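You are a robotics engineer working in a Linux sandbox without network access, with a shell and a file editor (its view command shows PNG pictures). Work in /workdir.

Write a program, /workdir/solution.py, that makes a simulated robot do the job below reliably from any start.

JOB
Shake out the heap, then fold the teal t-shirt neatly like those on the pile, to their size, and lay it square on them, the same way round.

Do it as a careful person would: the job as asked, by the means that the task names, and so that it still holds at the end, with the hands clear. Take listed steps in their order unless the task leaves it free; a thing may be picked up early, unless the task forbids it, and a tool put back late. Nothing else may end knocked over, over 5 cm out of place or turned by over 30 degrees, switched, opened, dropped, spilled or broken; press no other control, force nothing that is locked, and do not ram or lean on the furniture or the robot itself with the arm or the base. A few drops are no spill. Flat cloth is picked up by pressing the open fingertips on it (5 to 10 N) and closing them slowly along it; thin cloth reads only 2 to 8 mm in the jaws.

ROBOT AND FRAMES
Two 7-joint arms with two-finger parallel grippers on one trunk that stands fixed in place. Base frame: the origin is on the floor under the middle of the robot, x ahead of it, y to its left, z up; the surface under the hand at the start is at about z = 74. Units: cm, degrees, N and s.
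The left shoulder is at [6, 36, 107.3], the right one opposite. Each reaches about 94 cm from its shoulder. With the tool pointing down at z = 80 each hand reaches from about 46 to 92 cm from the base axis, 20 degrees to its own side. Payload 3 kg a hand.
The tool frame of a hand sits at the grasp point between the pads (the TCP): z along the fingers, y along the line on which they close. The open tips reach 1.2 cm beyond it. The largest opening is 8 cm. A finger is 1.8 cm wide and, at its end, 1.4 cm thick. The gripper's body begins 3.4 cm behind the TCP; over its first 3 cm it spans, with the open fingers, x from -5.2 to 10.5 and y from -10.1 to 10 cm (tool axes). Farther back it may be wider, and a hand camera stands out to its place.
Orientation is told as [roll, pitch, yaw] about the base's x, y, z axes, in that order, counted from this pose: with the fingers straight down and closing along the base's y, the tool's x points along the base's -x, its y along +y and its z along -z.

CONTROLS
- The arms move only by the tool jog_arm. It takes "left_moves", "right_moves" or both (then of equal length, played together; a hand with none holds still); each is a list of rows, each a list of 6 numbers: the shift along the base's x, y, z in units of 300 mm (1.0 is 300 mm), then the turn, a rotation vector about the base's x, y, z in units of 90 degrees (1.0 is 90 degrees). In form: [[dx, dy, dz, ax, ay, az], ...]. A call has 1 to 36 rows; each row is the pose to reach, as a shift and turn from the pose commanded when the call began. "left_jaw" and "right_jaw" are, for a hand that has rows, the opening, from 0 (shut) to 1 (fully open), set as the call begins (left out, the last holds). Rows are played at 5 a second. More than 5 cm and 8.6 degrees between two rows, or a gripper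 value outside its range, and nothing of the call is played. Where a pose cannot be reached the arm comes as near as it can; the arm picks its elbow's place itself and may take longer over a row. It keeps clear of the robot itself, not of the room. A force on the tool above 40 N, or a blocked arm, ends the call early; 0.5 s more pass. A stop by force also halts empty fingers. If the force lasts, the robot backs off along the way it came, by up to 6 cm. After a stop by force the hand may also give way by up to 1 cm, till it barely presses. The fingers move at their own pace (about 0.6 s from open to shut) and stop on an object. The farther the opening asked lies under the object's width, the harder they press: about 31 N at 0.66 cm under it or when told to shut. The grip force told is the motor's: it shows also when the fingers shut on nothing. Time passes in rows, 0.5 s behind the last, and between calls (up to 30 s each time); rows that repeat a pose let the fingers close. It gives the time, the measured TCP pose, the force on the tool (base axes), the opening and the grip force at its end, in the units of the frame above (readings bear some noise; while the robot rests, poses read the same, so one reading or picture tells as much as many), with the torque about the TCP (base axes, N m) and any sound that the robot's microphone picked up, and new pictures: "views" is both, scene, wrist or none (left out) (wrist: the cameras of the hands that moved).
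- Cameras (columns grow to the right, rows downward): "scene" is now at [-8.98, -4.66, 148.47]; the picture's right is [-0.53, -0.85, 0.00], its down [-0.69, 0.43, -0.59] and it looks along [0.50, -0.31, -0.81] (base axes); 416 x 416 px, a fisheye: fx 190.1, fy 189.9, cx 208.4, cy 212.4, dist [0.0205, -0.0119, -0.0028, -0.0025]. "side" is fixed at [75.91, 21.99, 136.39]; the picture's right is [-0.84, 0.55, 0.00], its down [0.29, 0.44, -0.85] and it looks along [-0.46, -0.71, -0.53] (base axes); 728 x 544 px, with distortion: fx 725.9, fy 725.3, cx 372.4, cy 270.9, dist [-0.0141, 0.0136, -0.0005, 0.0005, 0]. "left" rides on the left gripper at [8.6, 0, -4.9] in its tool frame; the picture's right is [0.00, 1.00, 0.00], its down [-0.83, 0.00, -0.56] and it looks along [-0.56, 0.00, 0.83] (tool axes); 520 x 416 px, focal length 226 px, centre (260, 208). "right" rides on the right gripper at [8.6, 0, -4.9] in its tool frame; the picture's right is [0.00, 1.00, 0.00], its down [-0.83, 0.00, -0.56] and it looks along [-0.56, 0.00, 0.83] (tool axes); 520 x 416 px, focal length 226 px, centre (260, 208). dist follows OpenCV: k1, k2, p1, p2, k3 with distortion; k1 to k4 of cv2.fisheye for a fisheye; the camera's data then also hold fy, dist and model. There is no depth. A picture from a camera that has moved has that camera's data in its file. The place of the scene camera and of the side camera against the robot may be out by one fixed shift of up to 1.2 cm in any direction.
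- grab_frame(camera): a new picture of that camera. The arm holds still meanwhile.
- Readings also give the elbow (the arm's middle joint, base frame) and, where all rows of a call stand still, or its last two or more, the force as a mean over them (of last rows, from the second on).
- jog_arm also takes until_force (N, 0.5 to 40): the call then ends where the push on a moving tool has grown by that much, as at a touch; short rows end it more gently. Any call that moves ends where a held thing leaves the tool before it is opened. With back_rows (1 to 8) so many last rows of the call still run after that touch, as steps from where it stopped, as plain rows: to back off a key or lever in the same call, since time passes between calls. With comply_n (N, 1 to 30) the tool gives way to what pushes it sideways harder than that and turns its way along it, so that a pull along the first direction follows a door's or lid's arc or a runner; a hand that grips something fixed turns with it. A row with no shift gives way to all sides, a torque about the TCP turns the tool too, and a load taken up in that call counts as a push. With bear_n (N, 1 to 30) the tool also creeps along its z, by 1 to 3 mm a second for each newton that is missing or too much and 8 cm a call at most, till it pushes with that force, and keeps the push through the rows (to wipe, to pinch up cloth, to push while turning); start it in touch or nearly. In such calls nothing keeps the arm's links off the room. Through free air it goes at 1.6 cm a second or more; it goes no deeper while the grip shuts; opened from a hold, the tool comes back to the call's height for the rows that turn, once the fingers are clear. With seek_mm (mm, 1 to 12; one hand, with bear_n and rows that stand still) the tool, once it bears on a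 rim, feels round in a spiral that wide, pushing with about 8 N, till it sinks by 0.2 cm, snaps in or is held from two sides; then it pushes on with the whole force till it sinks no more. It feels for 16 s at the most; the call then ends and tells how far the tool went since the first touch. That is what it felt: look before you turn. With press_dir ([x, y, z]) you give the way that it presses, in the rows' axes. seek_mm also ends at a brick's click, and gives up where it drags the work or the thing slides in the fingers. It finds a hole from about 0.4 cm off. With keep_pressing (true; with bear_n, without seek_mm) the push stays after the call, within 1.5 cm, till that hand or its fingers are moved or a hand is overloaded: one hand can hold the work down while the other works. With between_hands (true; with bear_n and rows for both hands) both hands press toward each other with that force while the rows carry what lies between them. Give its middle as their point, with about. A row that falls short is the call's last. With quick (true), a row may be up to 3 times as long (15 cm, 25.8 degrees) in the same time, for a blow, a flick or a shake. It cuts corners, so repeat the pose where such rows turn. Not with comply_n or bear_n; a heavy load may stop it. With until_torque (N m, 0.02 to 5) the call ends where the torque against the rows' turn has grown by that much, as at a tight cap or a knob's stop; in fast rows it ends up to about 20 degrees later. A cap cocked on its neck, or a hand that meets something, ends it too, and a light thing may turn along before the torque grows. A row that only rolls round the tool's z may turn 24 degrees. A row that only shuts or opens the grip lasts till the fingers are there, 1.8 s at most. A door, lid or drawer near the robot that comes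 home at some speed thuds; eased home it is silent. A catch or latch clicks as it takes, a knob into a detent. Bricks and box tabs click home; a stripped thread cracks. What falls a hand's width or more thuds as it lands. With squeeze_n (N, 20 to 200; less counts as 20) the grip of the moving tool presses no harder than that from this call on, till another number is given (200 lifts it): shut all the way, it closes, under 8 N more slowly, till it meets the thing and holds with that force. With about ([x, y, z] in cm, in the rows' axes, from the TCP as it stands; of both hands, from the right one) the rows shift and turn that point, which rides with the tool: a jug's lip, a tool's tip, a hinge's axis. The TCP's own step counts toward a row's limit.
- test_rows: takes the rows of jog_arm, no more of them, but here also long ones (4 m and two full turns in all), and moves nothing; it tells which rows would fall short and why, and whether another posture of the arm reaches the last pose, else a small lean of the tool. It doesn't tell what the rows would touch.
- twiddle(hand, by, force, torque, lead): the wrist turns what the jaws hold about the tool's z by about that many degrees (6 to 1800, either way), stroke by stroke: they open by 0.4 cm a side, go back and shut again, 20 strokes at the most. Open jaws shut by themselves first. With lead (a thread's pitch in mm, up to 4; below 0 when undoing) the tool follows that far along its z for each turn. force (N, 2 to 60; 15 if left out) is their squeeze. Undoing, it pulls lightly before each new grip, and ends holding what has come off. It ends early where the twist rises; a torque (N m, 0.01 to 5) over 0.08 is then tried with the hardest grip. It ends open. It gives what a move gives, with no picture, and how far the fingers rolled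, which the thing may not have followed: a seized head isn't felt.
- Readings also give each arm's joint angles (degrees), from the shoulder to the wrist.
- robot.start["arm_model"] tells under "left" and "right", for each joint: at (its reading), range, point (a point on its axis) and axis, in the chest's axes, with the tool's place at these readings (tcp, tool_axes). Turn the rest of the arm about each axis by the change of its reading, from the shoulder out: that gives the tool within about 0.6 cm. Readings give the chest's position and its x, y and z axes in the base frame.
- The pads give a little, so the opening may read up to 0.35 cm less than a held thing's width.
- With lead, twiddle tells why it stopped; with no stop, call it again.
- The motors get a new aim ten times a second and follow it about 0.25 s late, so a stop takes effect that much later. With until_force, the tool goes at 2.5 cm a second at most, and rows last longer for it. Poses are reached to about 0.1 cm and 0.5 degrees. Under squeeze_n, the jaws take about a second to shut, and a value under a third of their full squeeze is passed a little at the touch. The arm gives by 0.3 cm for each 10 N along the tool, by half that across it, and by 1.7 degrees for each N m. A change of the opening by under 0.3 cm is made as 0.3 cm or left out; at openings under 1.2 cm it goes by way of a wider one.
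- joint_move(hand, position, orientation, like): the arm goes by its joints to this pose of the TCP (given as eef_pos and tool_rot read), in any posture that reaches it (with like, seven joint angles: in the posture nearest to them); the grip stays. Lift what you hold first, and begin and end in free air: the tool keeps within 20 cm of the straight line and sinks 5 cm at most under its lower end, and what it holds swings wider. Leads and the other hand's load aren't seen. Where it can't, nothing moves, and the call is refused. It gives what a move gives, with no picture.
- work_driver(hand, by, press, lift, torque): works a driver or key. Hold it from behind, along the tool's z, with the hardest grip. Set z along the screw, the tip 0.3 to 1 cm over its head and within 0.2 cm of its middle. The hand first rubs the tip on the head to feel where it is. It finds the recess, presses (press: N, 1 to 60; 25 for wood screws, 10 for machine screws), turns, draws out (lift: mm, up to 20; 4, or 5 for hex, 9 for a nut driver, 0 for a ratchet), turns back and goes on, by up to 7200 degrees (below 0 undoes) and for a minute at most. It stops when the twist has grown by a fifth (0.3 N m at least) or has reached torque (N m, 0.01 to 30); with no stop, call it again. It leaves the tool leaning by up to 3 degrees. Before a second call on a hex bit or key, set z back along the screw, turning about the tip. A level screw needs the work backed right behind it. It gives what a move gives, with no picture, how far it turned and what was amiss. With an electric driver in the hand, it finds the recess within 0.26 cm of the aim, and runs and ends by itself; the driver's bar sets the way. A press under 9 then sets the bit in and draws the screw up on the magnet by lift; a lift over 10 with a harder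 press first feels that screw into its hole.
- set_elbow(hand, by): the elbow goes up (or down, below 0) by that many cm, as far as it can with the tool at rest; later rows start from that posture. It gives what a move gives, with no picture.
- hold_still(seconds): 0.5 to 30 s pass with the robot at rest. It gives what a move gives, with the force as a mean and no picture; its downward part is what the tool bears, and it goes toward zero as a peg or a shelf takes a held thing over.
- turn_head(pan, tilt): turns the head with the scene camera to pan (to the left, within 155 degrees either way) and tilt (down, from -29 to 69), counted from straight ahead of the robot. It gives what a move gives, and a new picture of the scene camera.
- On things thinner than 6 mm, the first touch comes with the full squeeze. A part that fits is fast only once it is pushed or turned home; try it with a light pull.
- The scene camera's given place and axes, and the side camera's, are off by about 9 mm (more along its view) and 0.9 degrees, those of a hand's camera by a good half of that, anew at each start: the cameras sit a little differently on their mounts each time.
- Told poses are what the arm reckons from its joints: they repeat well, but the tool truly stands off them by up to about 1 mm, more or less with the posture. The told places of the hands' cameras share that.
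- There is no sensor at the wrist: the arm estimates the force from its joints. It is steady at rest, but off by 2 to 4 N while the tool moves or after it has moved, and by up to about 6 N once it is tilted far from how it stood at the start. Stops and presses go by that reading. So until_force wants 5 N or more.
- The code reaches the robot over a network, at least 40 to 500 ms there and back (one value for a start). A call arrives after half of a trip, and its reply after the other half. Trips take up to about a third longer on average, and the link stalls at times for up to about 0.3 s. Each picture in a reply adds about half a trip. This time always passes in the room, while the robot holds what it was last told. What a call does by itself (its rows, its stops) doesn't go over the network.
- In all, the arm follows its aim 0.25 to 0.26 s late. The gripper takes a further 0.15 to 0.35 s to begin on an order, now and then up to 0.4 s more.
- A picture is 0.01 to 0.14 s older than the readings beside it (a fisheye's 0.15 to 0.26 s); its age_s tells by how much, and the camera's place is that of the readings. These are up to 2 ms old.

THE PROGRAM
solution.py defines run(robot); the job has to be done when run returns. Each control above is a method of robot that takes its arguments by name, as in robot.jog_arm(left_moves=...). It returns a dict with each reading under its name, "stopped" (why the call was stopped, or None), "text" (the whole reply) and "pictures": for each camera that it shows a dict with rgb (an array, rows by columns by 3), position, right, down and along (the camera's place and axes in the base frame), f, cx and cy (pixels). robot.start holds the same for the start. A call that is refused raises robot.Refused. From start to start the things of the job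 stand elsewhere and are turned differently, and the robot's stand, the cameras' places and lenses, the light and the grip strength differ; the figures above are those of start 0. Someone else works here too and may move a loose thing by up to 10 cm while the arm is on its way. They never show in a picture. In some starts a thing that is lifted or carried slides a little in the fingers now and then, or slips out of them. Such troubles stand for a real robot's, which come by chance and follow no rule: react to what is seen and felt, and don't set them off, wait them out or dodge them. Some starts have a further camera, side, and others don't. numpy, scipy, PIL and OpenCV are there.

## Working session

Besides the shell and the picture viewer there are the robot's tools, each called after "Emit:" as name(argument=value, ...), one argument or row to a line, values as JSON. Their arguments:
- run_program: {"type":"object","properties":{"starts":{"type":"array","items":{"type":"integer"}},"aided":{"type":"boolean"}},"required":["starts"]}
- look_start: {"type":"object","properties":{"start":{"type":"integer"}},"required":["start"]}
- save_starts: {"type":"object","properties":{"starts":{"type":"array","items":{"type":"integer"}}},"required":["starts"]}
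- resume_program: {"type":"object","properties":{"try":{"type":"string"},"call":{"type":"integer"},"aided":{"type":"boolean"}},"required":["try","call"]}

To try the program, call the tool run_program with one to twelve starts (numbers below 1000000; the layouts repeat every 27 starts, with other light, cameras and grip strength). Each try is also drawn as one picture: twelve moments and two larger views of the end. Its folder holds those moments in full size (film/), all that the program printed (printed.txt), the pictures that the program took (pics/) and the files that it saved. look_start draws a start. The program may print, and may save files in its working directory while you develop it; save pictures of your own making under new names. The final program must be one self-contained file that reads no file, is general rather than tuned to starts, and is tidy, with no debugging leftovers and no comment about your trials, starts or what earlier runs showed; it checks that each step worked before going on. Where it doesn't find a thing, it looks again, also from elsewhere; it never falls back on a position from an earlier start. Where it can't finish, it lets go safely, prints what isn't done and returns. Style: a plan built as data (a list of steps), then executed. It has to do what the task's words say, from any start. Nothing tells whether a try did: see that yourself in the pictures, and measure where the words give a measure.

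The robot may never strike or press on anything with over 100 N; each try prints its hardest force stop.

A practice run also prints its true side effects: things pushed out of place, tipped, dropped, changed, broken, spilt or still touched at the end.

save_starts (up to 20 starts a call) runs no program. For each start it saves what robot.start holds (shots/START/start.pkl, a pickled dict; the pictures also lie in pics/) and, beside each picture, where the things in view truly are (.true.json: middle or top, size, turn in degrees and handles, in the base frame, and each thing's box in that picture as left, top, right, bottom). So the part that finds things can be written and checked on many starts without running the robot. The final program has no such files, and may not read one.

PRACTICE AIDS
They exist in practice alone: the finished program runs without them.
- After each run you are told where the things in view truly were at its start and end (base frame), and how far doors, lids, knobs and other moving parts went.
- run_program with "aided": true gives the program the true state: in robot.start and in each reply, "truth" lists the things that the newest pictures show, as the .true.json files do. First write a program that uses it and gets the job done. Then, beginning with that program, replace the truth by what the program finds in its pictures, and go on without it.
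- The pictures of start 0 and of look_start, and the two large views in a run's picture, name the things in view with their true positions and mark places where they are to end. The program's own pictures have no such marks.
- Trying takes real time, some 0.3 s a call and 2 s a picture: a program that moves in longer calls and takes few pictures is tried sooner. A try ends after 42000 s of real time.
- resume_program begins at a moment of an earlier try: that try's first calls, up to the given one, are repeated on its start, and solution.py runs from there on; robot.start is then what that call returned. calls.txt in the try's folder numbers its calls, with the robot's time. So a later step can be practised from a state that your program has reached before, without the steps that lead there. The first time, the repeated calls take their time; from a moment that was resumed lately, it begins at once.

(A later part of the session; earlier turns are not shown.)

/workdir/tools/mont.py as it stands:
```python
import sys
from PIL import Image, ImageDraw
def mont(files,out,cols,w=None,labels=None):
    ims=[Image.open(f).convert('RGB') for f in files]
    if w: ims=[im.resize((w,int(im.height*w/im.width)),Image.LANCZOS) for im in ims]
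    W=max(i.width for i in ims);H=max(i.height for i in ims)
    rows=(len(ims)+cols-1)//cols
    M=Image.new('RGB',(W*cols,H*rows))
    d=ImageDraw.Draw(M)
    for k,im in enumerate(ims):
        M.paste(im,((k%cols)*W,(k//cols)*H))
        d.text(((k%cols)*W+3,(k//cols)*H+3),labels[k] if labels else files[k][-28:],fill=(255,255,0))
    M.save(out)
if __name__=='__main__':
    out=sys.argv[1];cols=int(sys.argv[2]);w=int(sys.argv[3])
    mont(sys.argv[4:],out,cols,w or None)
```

View /tmp/m32.png

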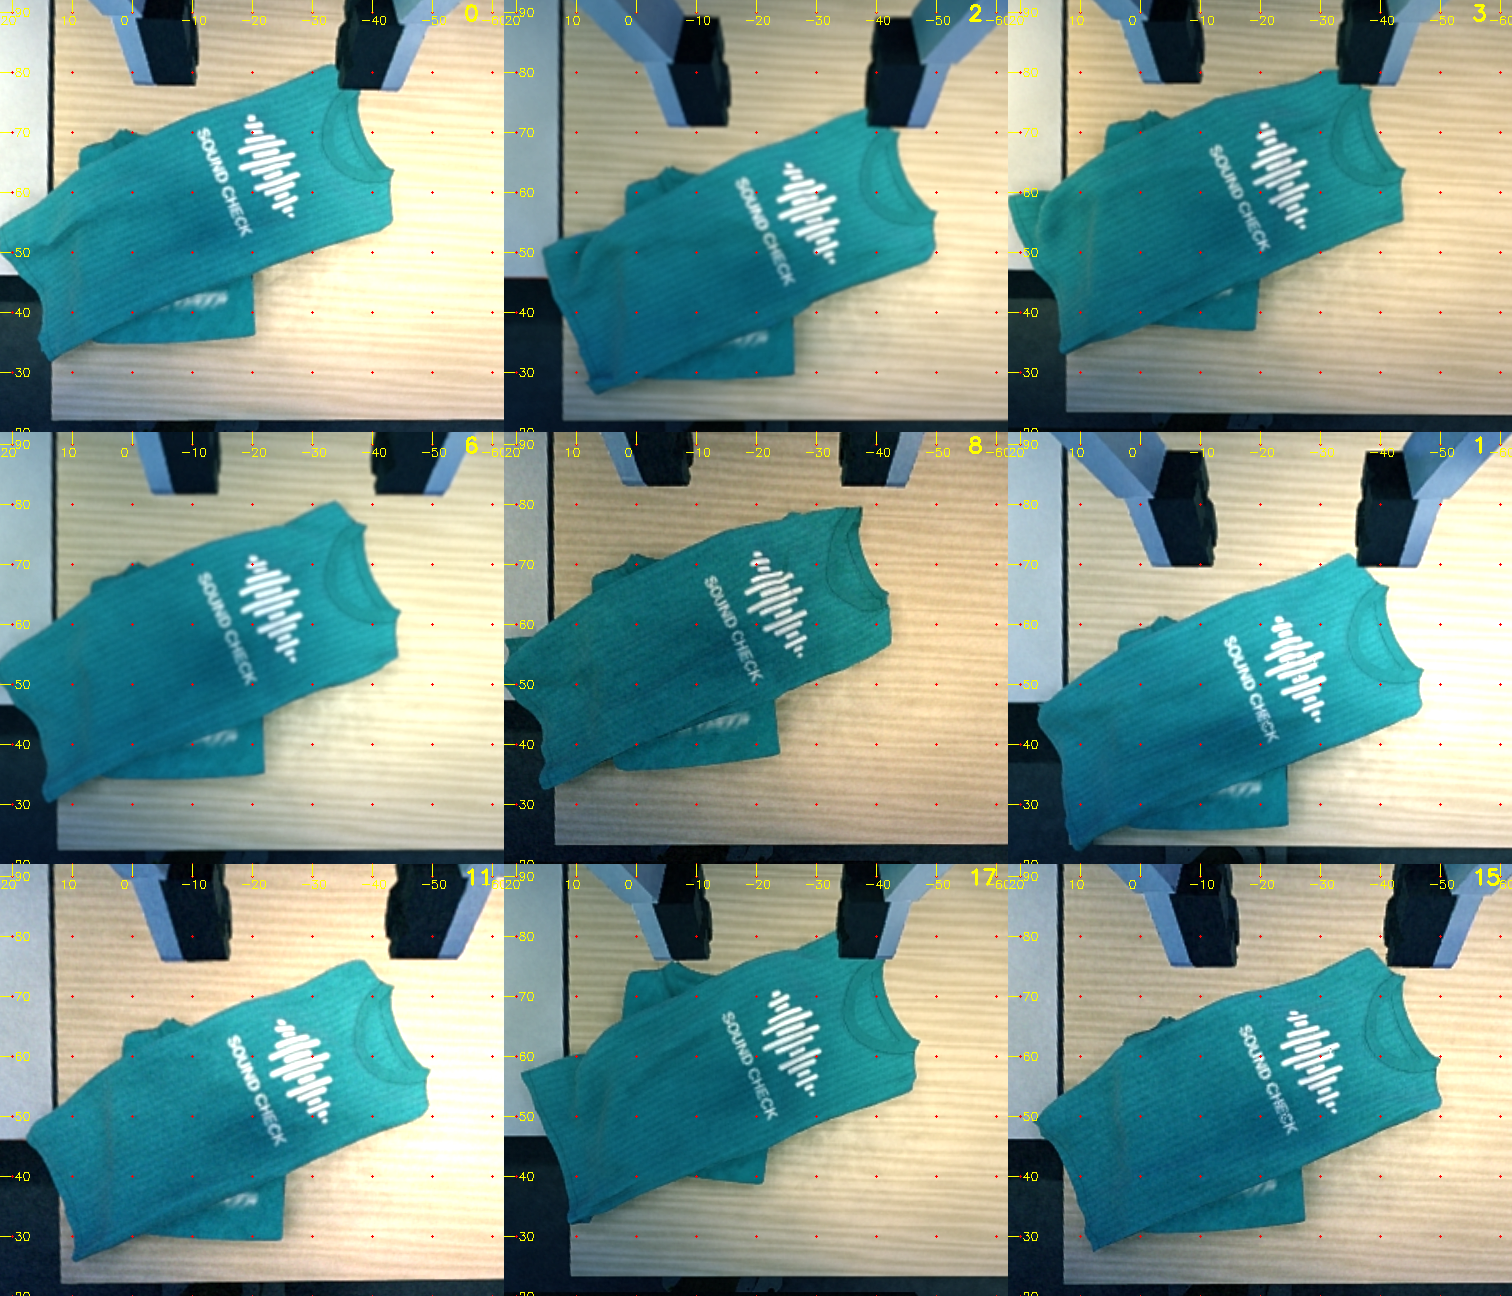

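View /tmp/m30.png

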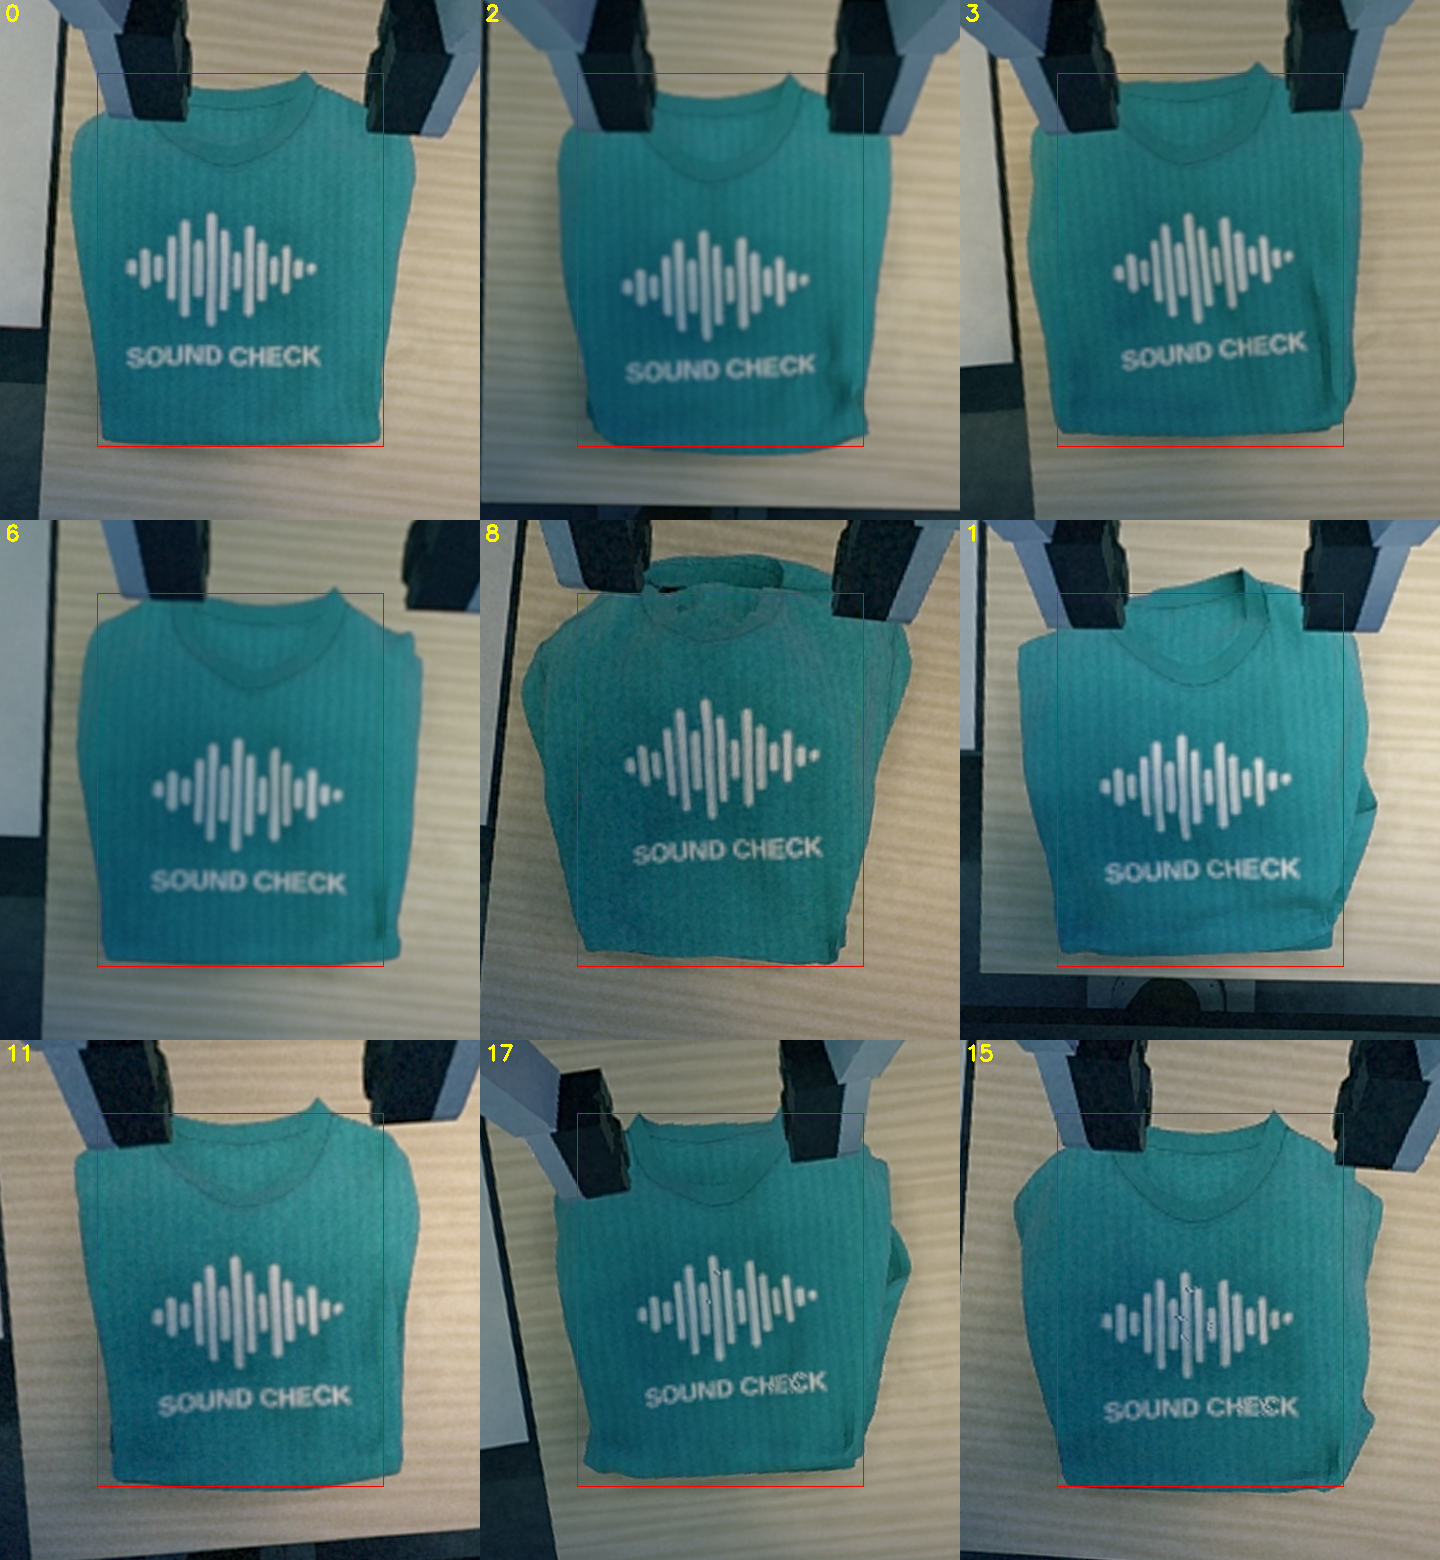

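```bash
cd /workdir; ls runs/022_start0 runs/022_start0/pics runs/022_start0/film | head -150 | tr '\n' ' '; echo; cat runs/022_start0/printed.txt; grep -v '^      J' runs/022_start0/log.txt | cut -c1-220
```

```text
runs/022_start0: calls.txt film film.png log.txt p001_scene.json p001_scene.png p002_left.json p002_left.png p002_right.json p002_right.png p002_scene.json p002_scene.png p004_right.json p004_right.png p005_right.json p005_right.png p006_left.json p006_left.png p006_right.json p006_right.png p006_scene.json p006_scene.png p007_left.json p007_left.png p007_scene.json p007_scene.png p008_left.json p008_left.png p009_left.json p009_left.png p010_left.json p010_left.png p011_left.json p011_left.png p012_left.json p012_left.png p013_left.json p013_left.png p013_right.json p013_right.png p013_scene.json p013_scene.png p015_right.json p015_right.png p015_scene.json p015_scene.png p017_right.json p017_right.png p018_right.json p018_right.png p019_left.json p019_left.png p019_right.json p019_right.png p019_scene.json p019_scene.png p020_right.json p020_right.png p020_scene.json p020_scene.png p021_side.json p021_side.png p022_scene.json p022_scene.png p023_left.json p023_left.png p023_right.json p023_right.png p023_scene.json p023_scene.png p025_left.json p025_left.png p025_right.json p025_right.png p026_left.json p026_left.png p026_right.json p026_right.png p027_left.json p027_left.png p027_right.json p027_right.png p027_scene.json p027_scene.png p028_right.json p028_right.png p028_scene.json p028_scene.png p029_side.json p029_side.png p030_scene.json p030_scene.png p031_side.json p031_side.png p032_left.json p032_left.png p032_right.json p032_right.png p032_scene.json p032_scene.png p033_side.json p033_side.png p034_left.json p034_left.png p034_right.json p034_right.png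 p034_scene.json p034_scene.png p036_left.json p036_left.png p036_right.json p036_right.png p037_left.json p037_left.png p037_right.json p037_right.png p038_left.json p038_left.png p038_right.json p038_right.png p038_scene.json p038_scene.png p039_side.json p039_side.png p040_left.json p040_left.png p040_right.json p040_right.png p040_scene.json p040_scene.png p041_side.json p041_side.png p042_left.json p042_left.png p042_right.json p042_right.png p042_scene.json p042_scene.png p043_side.json p043_side.png p044_right.json p044_right.png pics printed.txt solution.py  runs/022_start0/film: 00_0s.png 01_4s.png 
start 0 {'u': 18, 'spin': 45, 'up': 3, 'deep': 3, 'pull': 5, 'relax': 0, 'ua': 14.2, 'uc': 13.5, 'po': 8, 'delta': 5, 'across': False, 'half': 10.5, 'lo': 8, 'lf': 7, 'wide': 0.3, 'over': 2}
#1 turn_head t=1.4 w=4  | l [40.92, -3.75, 104.59] F[0.0, 0.1, 0.0] o7.99 | r [37.16, -45.54, 104.01] F[0.2, 0.0, -0.5] o7.99
    T [[48.6, -40.5, 74.4], [59.1, -37.9, 74.2], [50.0, -52.3, 75.2], [51.1, -33.8, 74.1]] neck [68.9, -42.9, 74.5] open 0.12 top 88.4
    P [53.8, -6.5, 76.9] -87.0
#2 jog_arm t=4.5 w=9  | l [61.99, -9.91, 100.04] F[2.5, 3.1, 1.1] o7.99 | r [50.47, -51.5, 90.0] F[1.5, -0.9, -1.8] o7.99
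    T [[48.6, -40.5, 74.4], [59.1, -37.9, 74.2], [50.0, -52.3, 75.2], [51.1, -33.8, 74.1]] neck [68.9, -42.9, 74.5] open 0.12 top 88.4
    P [53.8, -6.5, 76.9] -87.0
#3 tip near t=6.9 w=53  | l [62.06, -9.91, 100.01] F[1.8, 2.8, 0.4] o7.99 | r [50.52, -51.5, 76.53] F[0.2, -0.6, -0.8] o7.99
#4 tip press t=8.6 w=111  | l [62.04, -9.91, 100.02] F[1.7, 2.8, 0.4] o7.99 | r [50.57, -51.51, 75.7] F[-1.5, -1.5, 5.6] o7.99
    T [[48.6, -40.5, 74.4], [59.1, -37.9, 74.2], [50.2, -52.4, 75.6], [51.1, -33.8, 74.1]] neck [68.9, -42.9, 74.5] open 0.12 top 88.4
    P [53.8, -6.5, 76.9] -87.0
#5 tip shut t=11.6 w=238  | l [62.04, -9.91, 100.02] F[1.8, 2.9, 0.2] o7.99 | r [50.65, -51.49, 75.76] F[2.4, 0.7, 6.5] o0.44
    T [[48.2, -40.4, 74.4], [59.0, -38.4, 74.2], [50.5, -52.3, 75.4], [51.0, -33.7, 74.1]] neck [68.8, -43.7, 74.4] open 0.12 top 88.2
    P [53.8, -6.5, 76.9] -87.0
#6 hang t=16.4 w=354  | l [62.06, -9.9, 100.01] F[1.7, 2.0, 0.9] o7.99 | r [41.92, -27.99, 165.66] F[0.9, 0.5, -0.4] o0.44
    T [[42.0, -20.5, 91.4], [44.0, -30.9, 114.5], [41.8, -27.8, 164.8], [41.4, -33.1, 102.5]] neck [38.2, -20.0, 136.8] open 0.07 top 168.0
    P [53.8, -6.5, 76.9] -87.0
#7 look t=18.6 w=161  | l [51.25, -2.62, 99.92] F[0.8, 0.1, -0.9] o7.99 | r [41.9, -27.96, 165.62] F[1.0, -1.6, -0.5] o0.44
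    T [[41.4, -19.0, 91.5], [42.4, -30.1, 114.4], [41.8, -27.8, 164.8], [39.2, -31.8, 102.5]] neck [38.5, -19.0, 137.0] open 0.06 top 167.9
    P [53.8, -6.5, 76.9] -87.0
tips [array([ 39.1, -21.6,  90.8])]
aim [ 39.1 -21.6  90.6]
#8 reach t=21.1 w=187  | l [37.6, -24.32, 93.62] F[0.8, 2.5, -0.8] o7.99 | r [41.89, -27.99, 165.63] F[1.4, 0.0, -2.2] o0.44
    T [[39.8, -22.8, 91.3], [43.0, -31.2, 114.4], [41.8, -27.8, 164.8], [39.4, -32.9, 102.6]] neck [38.7, -19.6, 136.9] open 0.06 top 167.9
    P [53.8, -6.5, 76.9] -87.0
#9 shut t=23.0 w=134  | l [37.61, -24.3, 93.63] F[0.8, 2.3, -0.7] o0.0 | r [41.87, -27.99, 165.62] F[1.5, 0.2, -2.3] o0.44
    T [[39.7, -22.2, 92.1], [43.0, -30.6, 114.4], [41.8, -27.8, 164.8], [39.6, -32.4, 102.5]] neck [38.3, -19.5, 136.9] open 0.06 top 167.9
    P [53.8, -6.5, 76.9] -87.0
MISS air
#10 back t=25.8 w=181  | l [43.95, -13.0, 94.79] F[0.1, 0.1, 1.6] o7.96 | r [41.87, -27.98, 165.63] F[0.9, 0.0, -1.7] o0.44
    T [[45.6, -15.6, 91.3], [42.4, -29.7, 114.3], [41.8, -27.8, 164.8], [39.1, -31.5, 102.4]] neck [38.6, -18.9, 137.0] open 0.08 top 167.9
    P [53.8, -6.5, 76.9] -87.0
#11 reach t=28.2 w=134  | l [44.14, -18.31, 93.82] F[1.9, 3.9, -0.4] o7.96 | r [41.85, -28.02, 165.62] F[1.9, 0.9, -1.8] o0.44
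    T [[41.4, -19.5, 90.7], [40.2, -30.9, 114.6], [41.8, -27.8, 164.8], [39.2, -30.7, 102.3]] neck [39.4, -18.5, 137.0] open 0.06 top 167.9
    P [53.8, -6.5, 76.9] -87.0
#12 shut t=30.0 w=95  | l [44.14, -18.26, 93.84] F[1.3, 2.7, -0.2] o0.24 | r [41.87, -27.99, 165.62] F[1.9, 0.8, -2.0] o0.44
    T [[42.1, -20.5, 90.5], [40.1, -31.5, 114.6], [41.8, -27.8, 164.8], [38.9, -31.6, 102.4]] neck [39.2, -18.9, 137.0] open 0.07 top 167.9
    P [53.8, -6.5, 76.9] -87.0
L 71.97202356771888
#13 stretch t=35.1 w=420  | l [65.98, -17.96, 125.89] F[-1.3, -0.1, -0.8] o0.24 | r [66.04, -89.95, 126.04] F[1.7, 0.7, -0.4] o0.41
    T [[67.1, -17.6, 121.7], [67.3, -51.4, 91.6], [65.8, -89.8, 125.2], [69.1, -42.6, 82.9]] neck [66.4, -77.0, 98.1] open 0.11 top 127.4
#14 lay t=38.7 w=338  | l [36.02, -18.02, 92.06] F[0.8, 0.1, -0.5] o0.24 | r [35.95, -89.97, 91.93] F[0.7, -0.3, 0.7] o0.41
#15 release+look t=42.8 w=350  | l [36.03, -18.0, 92.09] F[-0.6, 0.8, -1.7] o0.24 | r [48.05, -67.99, 122.06] F[0.7, -0.3, -0.8] o3.6
    T [[37.2, -17.5, 88.0], [50.1, -49.1, 74.1], [40.0, -89.5, 76.4], [62.3, -42.5, 74.1]] neck [45.0, -74.4, 74.2] open 0.37 top 93.3
    P [53.8, -6.5, 76.9] -87.0
collar [ 47.75901141 -73.49037433] -46.30087658080812 0.4151942686030816 truth [ 46.12707947 -75.67267116] -48.4718512768855
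edge 4.9
#16 shoulder near t=45.9 w=206  | l [36.01, -18.02, 92.09] F[-0.4, 0.9, -2.4] o0.24 | r [55.26, -55.42, 76.53] F[1.0, -0.2, -1.6] o7.99
#17 shoulder press t=47.6 w=116  | l [35.99, -18.0, 92.1] F[-0.4, 0.9, -2.4] o0.24 | r [55.34, -55.43, 75.48] F[-1.9, -0.7, 7.0] o7.99
    T [[37.1, -17.5, 88.0], [50.1, -49.1, 74.1], [40.0, -89.5, 76.4], [62.3, -42.5, 74.1]] neck [45.0, -74.4, 74.2] open 0.37 top 93.3
    P [53.8, -6.5, 76.9] -87.0
#18 shoulder shut t=51.0 w=214  | l [35.99, -18.0, 92.1] F[-0.3, 0.4, -1.8] o0.24 | r [55.43, -55.44, 75.51] F[0.2, -1.9, 6.6] o0.48
    T [[37.1, -17.5, 88.0], [50.4, -49.1, 74.3], [40.0, -89.1, 76.5], [62.2, -46.9, 74.1]] neck [47.6, -72.8, 74.2] open 0.35 top 93.3
    P [53.8, -6.5, 76.9] -87.0
#19 side hang t=55.7 w=342  | l [34.48, -31.2, 136.03] F[-0.2, 0.1, -1.6] o0.24 | r [29.03, -82.89, 129.91] F[2.3, -0.4, -1.5] o0.48
    T [[33.8, -31.4, 132.3], [34.4, -27.1, 90.9], [24.7, -75.2, 76.1], [32.3, -79.1, 119.1]] neck [28.8, -88.5, 110.7] open 0.12 top 136.9
#20 tauten t=58.8 w=215 stopped in row 10 (right hand): the force on the tool changed by as much as was asked; the | l [34.42, -31.47, 135.87] F[-1.3, -3.7, -2.9] o0.24 | r [28.73, -86.46, 129.5] F[2.3, 3.5, 0.1] o0.48
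    T [[33.7, -32.0, 132.0], [36.6, -28.2, 90.8], [27.5, -76.9, 75.9], [33.1, -81.6, 120.0]] neck [29.7, -91.2, 110.2] open 0.1 top 136.8
span 52.33558063115379 55.64937645652464 pull 4.128854545876014 -3.7080318525114584
#21 grab_frame t=58.8 w=33  | l [34.42, -31.47, 135.87] F[-1.3, -3.7, -2.9] o0.24 | r [28.73, -86.46, 129.5] F[2.3, 3.5, 0.1] o0.48
    T [[33.7, -31.9, 132.1], [35.9, -28.8, 90.7], [27.6, -76.9, 75.9], [33.3, -81.6, 120.0]] neck [29.7, -91.2, 110.2] open 0.1 top 136.8
hem hangs 45.67 sleeve 53.599999999999994
#22 lay t=64.0 w=354  | l [61.84, -25.25, 91.7] F[0.1, -2.4, -1.0] o0.24 | r [77.03, -77.42, 81.22] F[1.2, 2.3, -1.4] o0.48
    T [[61.1, -25.8, 87.9], [35.4, -27.1, 74.2], [28.3, -77.6, 74.4], [75.2, -71.4, 74.1]] neck [64.8, -86.2, 74.2] open 0.68 top 92.7
    P [53.8, -6.5, 76.9] -87.0
#23 release+look t=68.3 w=142  | l [40.09, -9.84, 100.08] F[2.0, -0.8, 0.5] o3.64 | r [53.93, -62.15, 130.15] F[-0.5, 0.7, -0.9] o3.57
    T [[60.8, -36.8, 75.8], [35.4, -27.1, 74.2], [28.2, -77.6, 74.3], [75.2, -72.3, 74.1]] neck [64.1, -87.1, 74.2] open 0.71 top 79.7
    P [53.8, -6.5, 76.9] -87.0
diag 66.5108261864187
collar [ 62.78072804 -88.09073441] -78.6599543534451 0.23545692460123313 truth [ 64.22174657 -88.79563492] -85.89321107417668
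corner [ 35.   -26.75] 2.9356734464211725 -94.666858371439 truth [ 35.4 -27.1]
shoulder 7.300000000000001 A [ 47.61916971 -84.70589332] C [ 45.3044081  -28.52459116]
#24 AC near t=71.7 w=26  | l [45.28, -28.6, 76.55] F[0.2, 0.7, 0.1] o7.96 | r [47.54, -84.36, 76.52] F[0.3, 1.3, -1.4] o7.99
#25 AC press t=73.4 w=74  | l [45.35, -28.63, 75.51] F[-0.6, 1.5, 5.5] o7.96 | r [47.61, -84.39, 75.51] F[-2.2, 2.5, 8.1] o7.99
    T [[60.8, -36.8, 75.8], [35.5, -27.1, 74.2], [28.2, -77.6, 74.3], [75.2, -72.3, 74.1]] neck [64.1, -87.1, 74.2] open 0.71 top 79.7
    P [53.8, -6.5, 76.9] -87.0
#26 AC shut t=79.3 w=233  | l [45.4, -28.72, 75.48] F[-0.6, -0.2, 7.2] o0.48 | r [47.64, -84.41, 75.52] F[1.1, 1.6, 7.1] o0.48
    T [[60.6, -36.2, 77.1], [39.6, -26.7, 74.2], [30.8, -80.4, 74.4], [75.0, -72.4, 74.1]] neck [61.0, -87.9, 74.2] open 0.69 top 79.2
    P [53.8, -6.5, 76.9] -87.0
#27 flap hang t=84.9 w=331  | l [38.05, 10.44, 130.46] F[0.0, -0.8, -1.5] o0.48 | r [58.99, -41.38, 130.42] F[1.7, 0.3, -1.6] o0.48
    T [[39.2, 15.3, 94.9], [36.2, 12.3, 123.4], [54.8, -40.1, 112.4], [57.1, -34.0, 80.1]] neck [60.2, -46.3, 115.3] open 0.15 top 132.0
#28 tauten t=88.1 w=164  | l [38.08, 10.39, 130.42] F[0.1, -1.6, -1.5] o0.48 | r [60.84, -46.04, 130.44] F[0.8, 1.3, -1.1] o0.48
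    T [[40.6, 12.4, 95.0], [36.5, 11.0, 123.0], [55.3, -40.8, 113.2], [57.5, -35.7, 80.9]] neck [61.7, -49.8, 115.1] open 0.1 top 132.0
span 55.890943810245325 60.84704512135326 pull 1.5219997051544987 -0.9047977463341751
#29 grab_frame t=88.1 w=18  | l [38.08, 10.39, 130.42] F[0.1, -1.6, -1.5] o0.48 | r [60.84, -46.04, 130.44] F[0.8, 1.3, -1.1] o0.48
    T [[40.7, 12.4, 95.0], [36.5, 10.9, 123.0], [55.3, -40.7, 113.2], [57.4, -35.8, 80.9]] neck [61.7, -49.8, 115.1] open 0.1 top 132.0
#30 flap lay t=92.7 w=240  | l [63.15, 25.72, 101.87] F[-0.6, -2.3, -0.7] o0.48 | r [85.99, -30.62, 101.84] F[-0.2, 1.1, -0.4] o0.48
    T [[55.4, 20.7, 74.2], [61.8, 26.3, 94.4], [81.4, -25.1, 84.5], [61.0, -32.1, 74.1]] neck [88.3, -33.7, 86.7] open 0.36 top 103.3
    P [53.8, -6.5, 76.9] -87.0
#31 grab_frame t=92.7 w=18  | l [63.15, 25.72, 101.87] F[-0.6, -2.3, -0.7] o0.48 | r [85.99, -30.62, 101.84] F[-0.2, 1.1, -0.4] o0.48
    T [[55.4, 20.7, 74.2], [61.8, 26.3, 94.4], [81.4, -25.2, 84.5], [61.0, -32.1, 74.1]] neck [88.5, -33.6, 86.7] open 0.36 top 103.3
    P [53.8, -6.5, 76.9] -87.0
#32 side lay t=96.9 w=186  | l [34.62, 13.71, 77.59] F[1.1, -0.9, -0.2] o0.48 | r [57.04, -41.84, 77.64] F[2.0, -1.9, -1.0] o0.48
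    T [[53.5, 19.8, 74.2], [38.5, 15.7, 73.3], [64.8, -31.7, 74.7], [60.6, -31.8, 74.1]] neck [71.4, -40.1, 74.2] open 0.51 top 80.4
    P [53.8, -6.5, 76.9] -87.0
#33 grab_frame t=96.9 w=46  | l [34.62, 13.71, 77.59] F[1.1, -0.9, -0.2] o0.48 | r [57.04, -41.84, 77.64] F[2.0, -1.9, -1.0] o0.48
    T [[53.5, 19.8, 74.2], [38.5, 15.7, 73.3], [64.8, -31.7, 74.7], [60.6, -31.8, 74.1]] neck [71.4, -40.1, 74.2] open 0.51 top 80.4
    P [53.8, -6.5, 76.9] -87.0
#34 release+look t=103.1 w=160  | l [29.98, 30.07, 114.98] F[-0.1, 0.5, -0.4] o3.57 | r [52.68, -21.24, 128.01] F[-0.5, 0.3, -0.9] o3.57
    T [[53.5, 19.6, 74.2], [39.1, 14.4, 72.9], [64.7, -31.5, 74.6], [60.5, -31.7, 74.1]] neck [71.3, -39.9, 74.2] open 0.51 top 80.4
collar at 35.586724918502114 lateral 2.1376446820637796
#35 length near t=107.6 w=47  | l [66.93, -4.38, 81.05] F[-0.4, 0.5, -0.1] o7.96 | r [47.43, -12.24, 80.96] F[0.1, -0.2, -0.5] o7.99
#36 length press t=109.3 w=55  | l [66.86, -4.45, 79.76] F[-0.9, 1.8, 3.8] o7.96 | r [47.57, -12.2, 79.86] F[1.0, -0.4, 2.3] o7.99
    T [[53.5, 19.6, 74.2], [39.1, 14.4, 72.9], [64.7, -31.5, 74.6], [60.5, -31.7, 74.1]] neck [71.3, -39.9, 74.2] open 0.51 top 80.2
    P [53.8, -6.5, 76.9] -87.0
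#37 length shut t=115.2 w=240  | l [66.83, -4.55, 79.67] F[-1.2, 1.5, 6.4] o0.78 | r [47.63, -12.09, 79.65] F[1.7, 1.1, 8.2] o0.82
    T [[54.7, 17.8, 74.2], [39.1, 12.9, 74.1], [63.9, -29.5, 74.6], [59.7, -29.8, 74.1]] neck [70.2, -37.4, 74.2] open 0.47 top 81.4
    P [53.8, -6.5, 76.9] -87.0
#38 length hang t=119.1 w=98  | l [73.74, 5.25, 115.74] F[-1.8, -0.4, -2.3] o0.71 | r [74.91, -16.11, 115.84] F[0.7, 0.9, -0.7] o0.75
    T [[73.1, 1.5, 84.8], [74.2, -15.3, 85.8], [75.3, -8.8, 88.4], [75.1, -5.4, 86.8]] neck [76.2, -4.7, 81.5] open 0.08 top 117.3
#39 grab_frame t=119.1 w=10  | l [73.74, 5.25, 115.74] F[-1.8, -0.4, -2.3] o0.71 | r [74.91, -16.11, 115.84] F[0.7, 0.9, -0.7] o0.75
    T [[74.1, 1.5, 84.7], [75.4, -15.2, 85.7], [76.4, -8.8, 88.4], [76.0, -5.2, 86.7]] neck [77.8, -4.7, 81.5] open 0.07 top 117.3
#40 length lay t=125.2 w=119  | l [37.68, 3.3, 81.29] F[0.4, 0.1, -0.2] o0.71 | r [38.84, -17.92, 81.32] F[3.2, 0.2, -0.3] o0.75
    T [[65.2, 2.2, 78.4], [65.6, -16.0, 79.1], [64.6, -9.5, 78.6], [66.4, -5.4, 78.1]] neck [72.0, -4.5, 78.1] open 0.32 top 82.9
    P [53.8, -6.5, 76.9] -87.0
#41 grab_frame t=125.2 w=17  | l [37.68, 3.3, 81.29] F[0.4, 0.1, -0.2] o0.71 | r [38.84, -17.92, 81.32] F[3.2, 0.2, -0.3] o0.75
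    T [[65.2, 2.2, 78.4], [65.6, -16.0, 79.1], [64.6, -9.5, 78.6], [66.4, -5.4, 78.1]] neck [72.0, -4.5, 78.1] open 0.32 top 82.9
    P [53.8, -6.5, 76.9] -87.0
#42 release+look t=131.1 w=69  | l [35.95, 29.98, 115.04] F[0.1, -0.3, -0.9] o3.6 | r [49.7, -8.48, 116.0] F[0.0, 2.1, -0.1] o3.57
    T [[65.3, 2.2, 78.3], [65.7, -16.0, 79.0], [64.7, -9.5, 78.5], [66.4, -5.4, 78.1]] neck [72.0, -4.6, 78.1] open 0.33 top 81.4
    P [53.8, -6.5, 76.9] -87.0
#43 grab_frame t=131.1 w=3  | l [35.95, 29.98, 115.04] F[0.1, -0.3, -0.9] o3.6 | r [49.7, -8.48, 116.0] F[0.0, 2.1, -0.1] o3.57
    T [[65.3, 2.2, 78.3], [65.7, -16.0, 79.0], [64.7, -9.5, 78.5], [66.4, -5.4, 78.1]] neck [72.0, -4.6, 78.1] open 0.33 top 81.4
    P [53.8, -6.5, 76.9] -87.0
#44 jog_arm t=134.2 w=4  | l [35.95, 30.0, 115.03] F[0.0, 0.3, -0.8] o3.6 | r [53.85, -38.56, 98.0] F[0.5, 0.1, 1.0] o3.57
    T [[65.3, 2.2, 78.3], [65.7, -16.0, 79.0], [64.7, -9.5, 78.5], [66.4, -5.4, 78.1]] neck [72.0, -4.6, 78.1] open 0.33 top 81.4
    P [53.8, -6.5, 76.9] -87.0
```

```bash
cd /workdir; python tools/mont.py /tmp/m34.png 3 620 runs/022_start0/p029_side.png runs/022_start0/p031_side.png runs/022_start0/p033_side.png runs/022_start0/p039_side.png runs/022_start0/p043_side.png runs/022_start0/p044_right.png runs/022_start0/p038_scene.png runs/022_start0/p037_right.png runs/022_start0/p038_right.png; ls runs/022_start0/film; cat shots/0/pics/000_scene.true.json | head -80 | tr -d '\n ' | cut -c1-2500
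```

```text
00_0s.png
01_4s.png
02_19s.png
03_35s.png
04_51s.png
05_64s.png
06_73s.png
07_88s.png
08_97s.png
09_109s.png
10_125s.png
11_134s.png
{"time_s":0.0,"things":[{"name":"tealt-shirt","centre":[58.0,-39.7,78.4],"corners":[[48.9,-32.6,74.3],[51.4,-54.3,74.7],[68.9,-46.9,75.0],[64.3,-32.2,80.1]],"top_z":88.4,"own_corners":[[48.6,-40.5,74.4],[59.1,-37.9,74.2],[50.0,-52.3,75.2],[51.1,-33.8,74.1]],"lies_open":0.12,"neck":[68.9,-42.9,74.5],"box":[177,156,225,195]},{"name":"foldedtealt-shirt","centre":[53.8,-6.5,76.9],"size":[28.6,37.2,2.0],"yaw":-87.0,"tilt":0,"foot_top_z":[76.0,77.9],"box":[111,179,185,249]},{"name":"foldedtealt-shirt","centre":[55.4,-5.8,74.9],"size":[28.6,37.2,2.0],"yaw":-90.0,"tilt":0,"foot_top_z":[73.6,76.2],"box":[116,216,182,250]}]}
```

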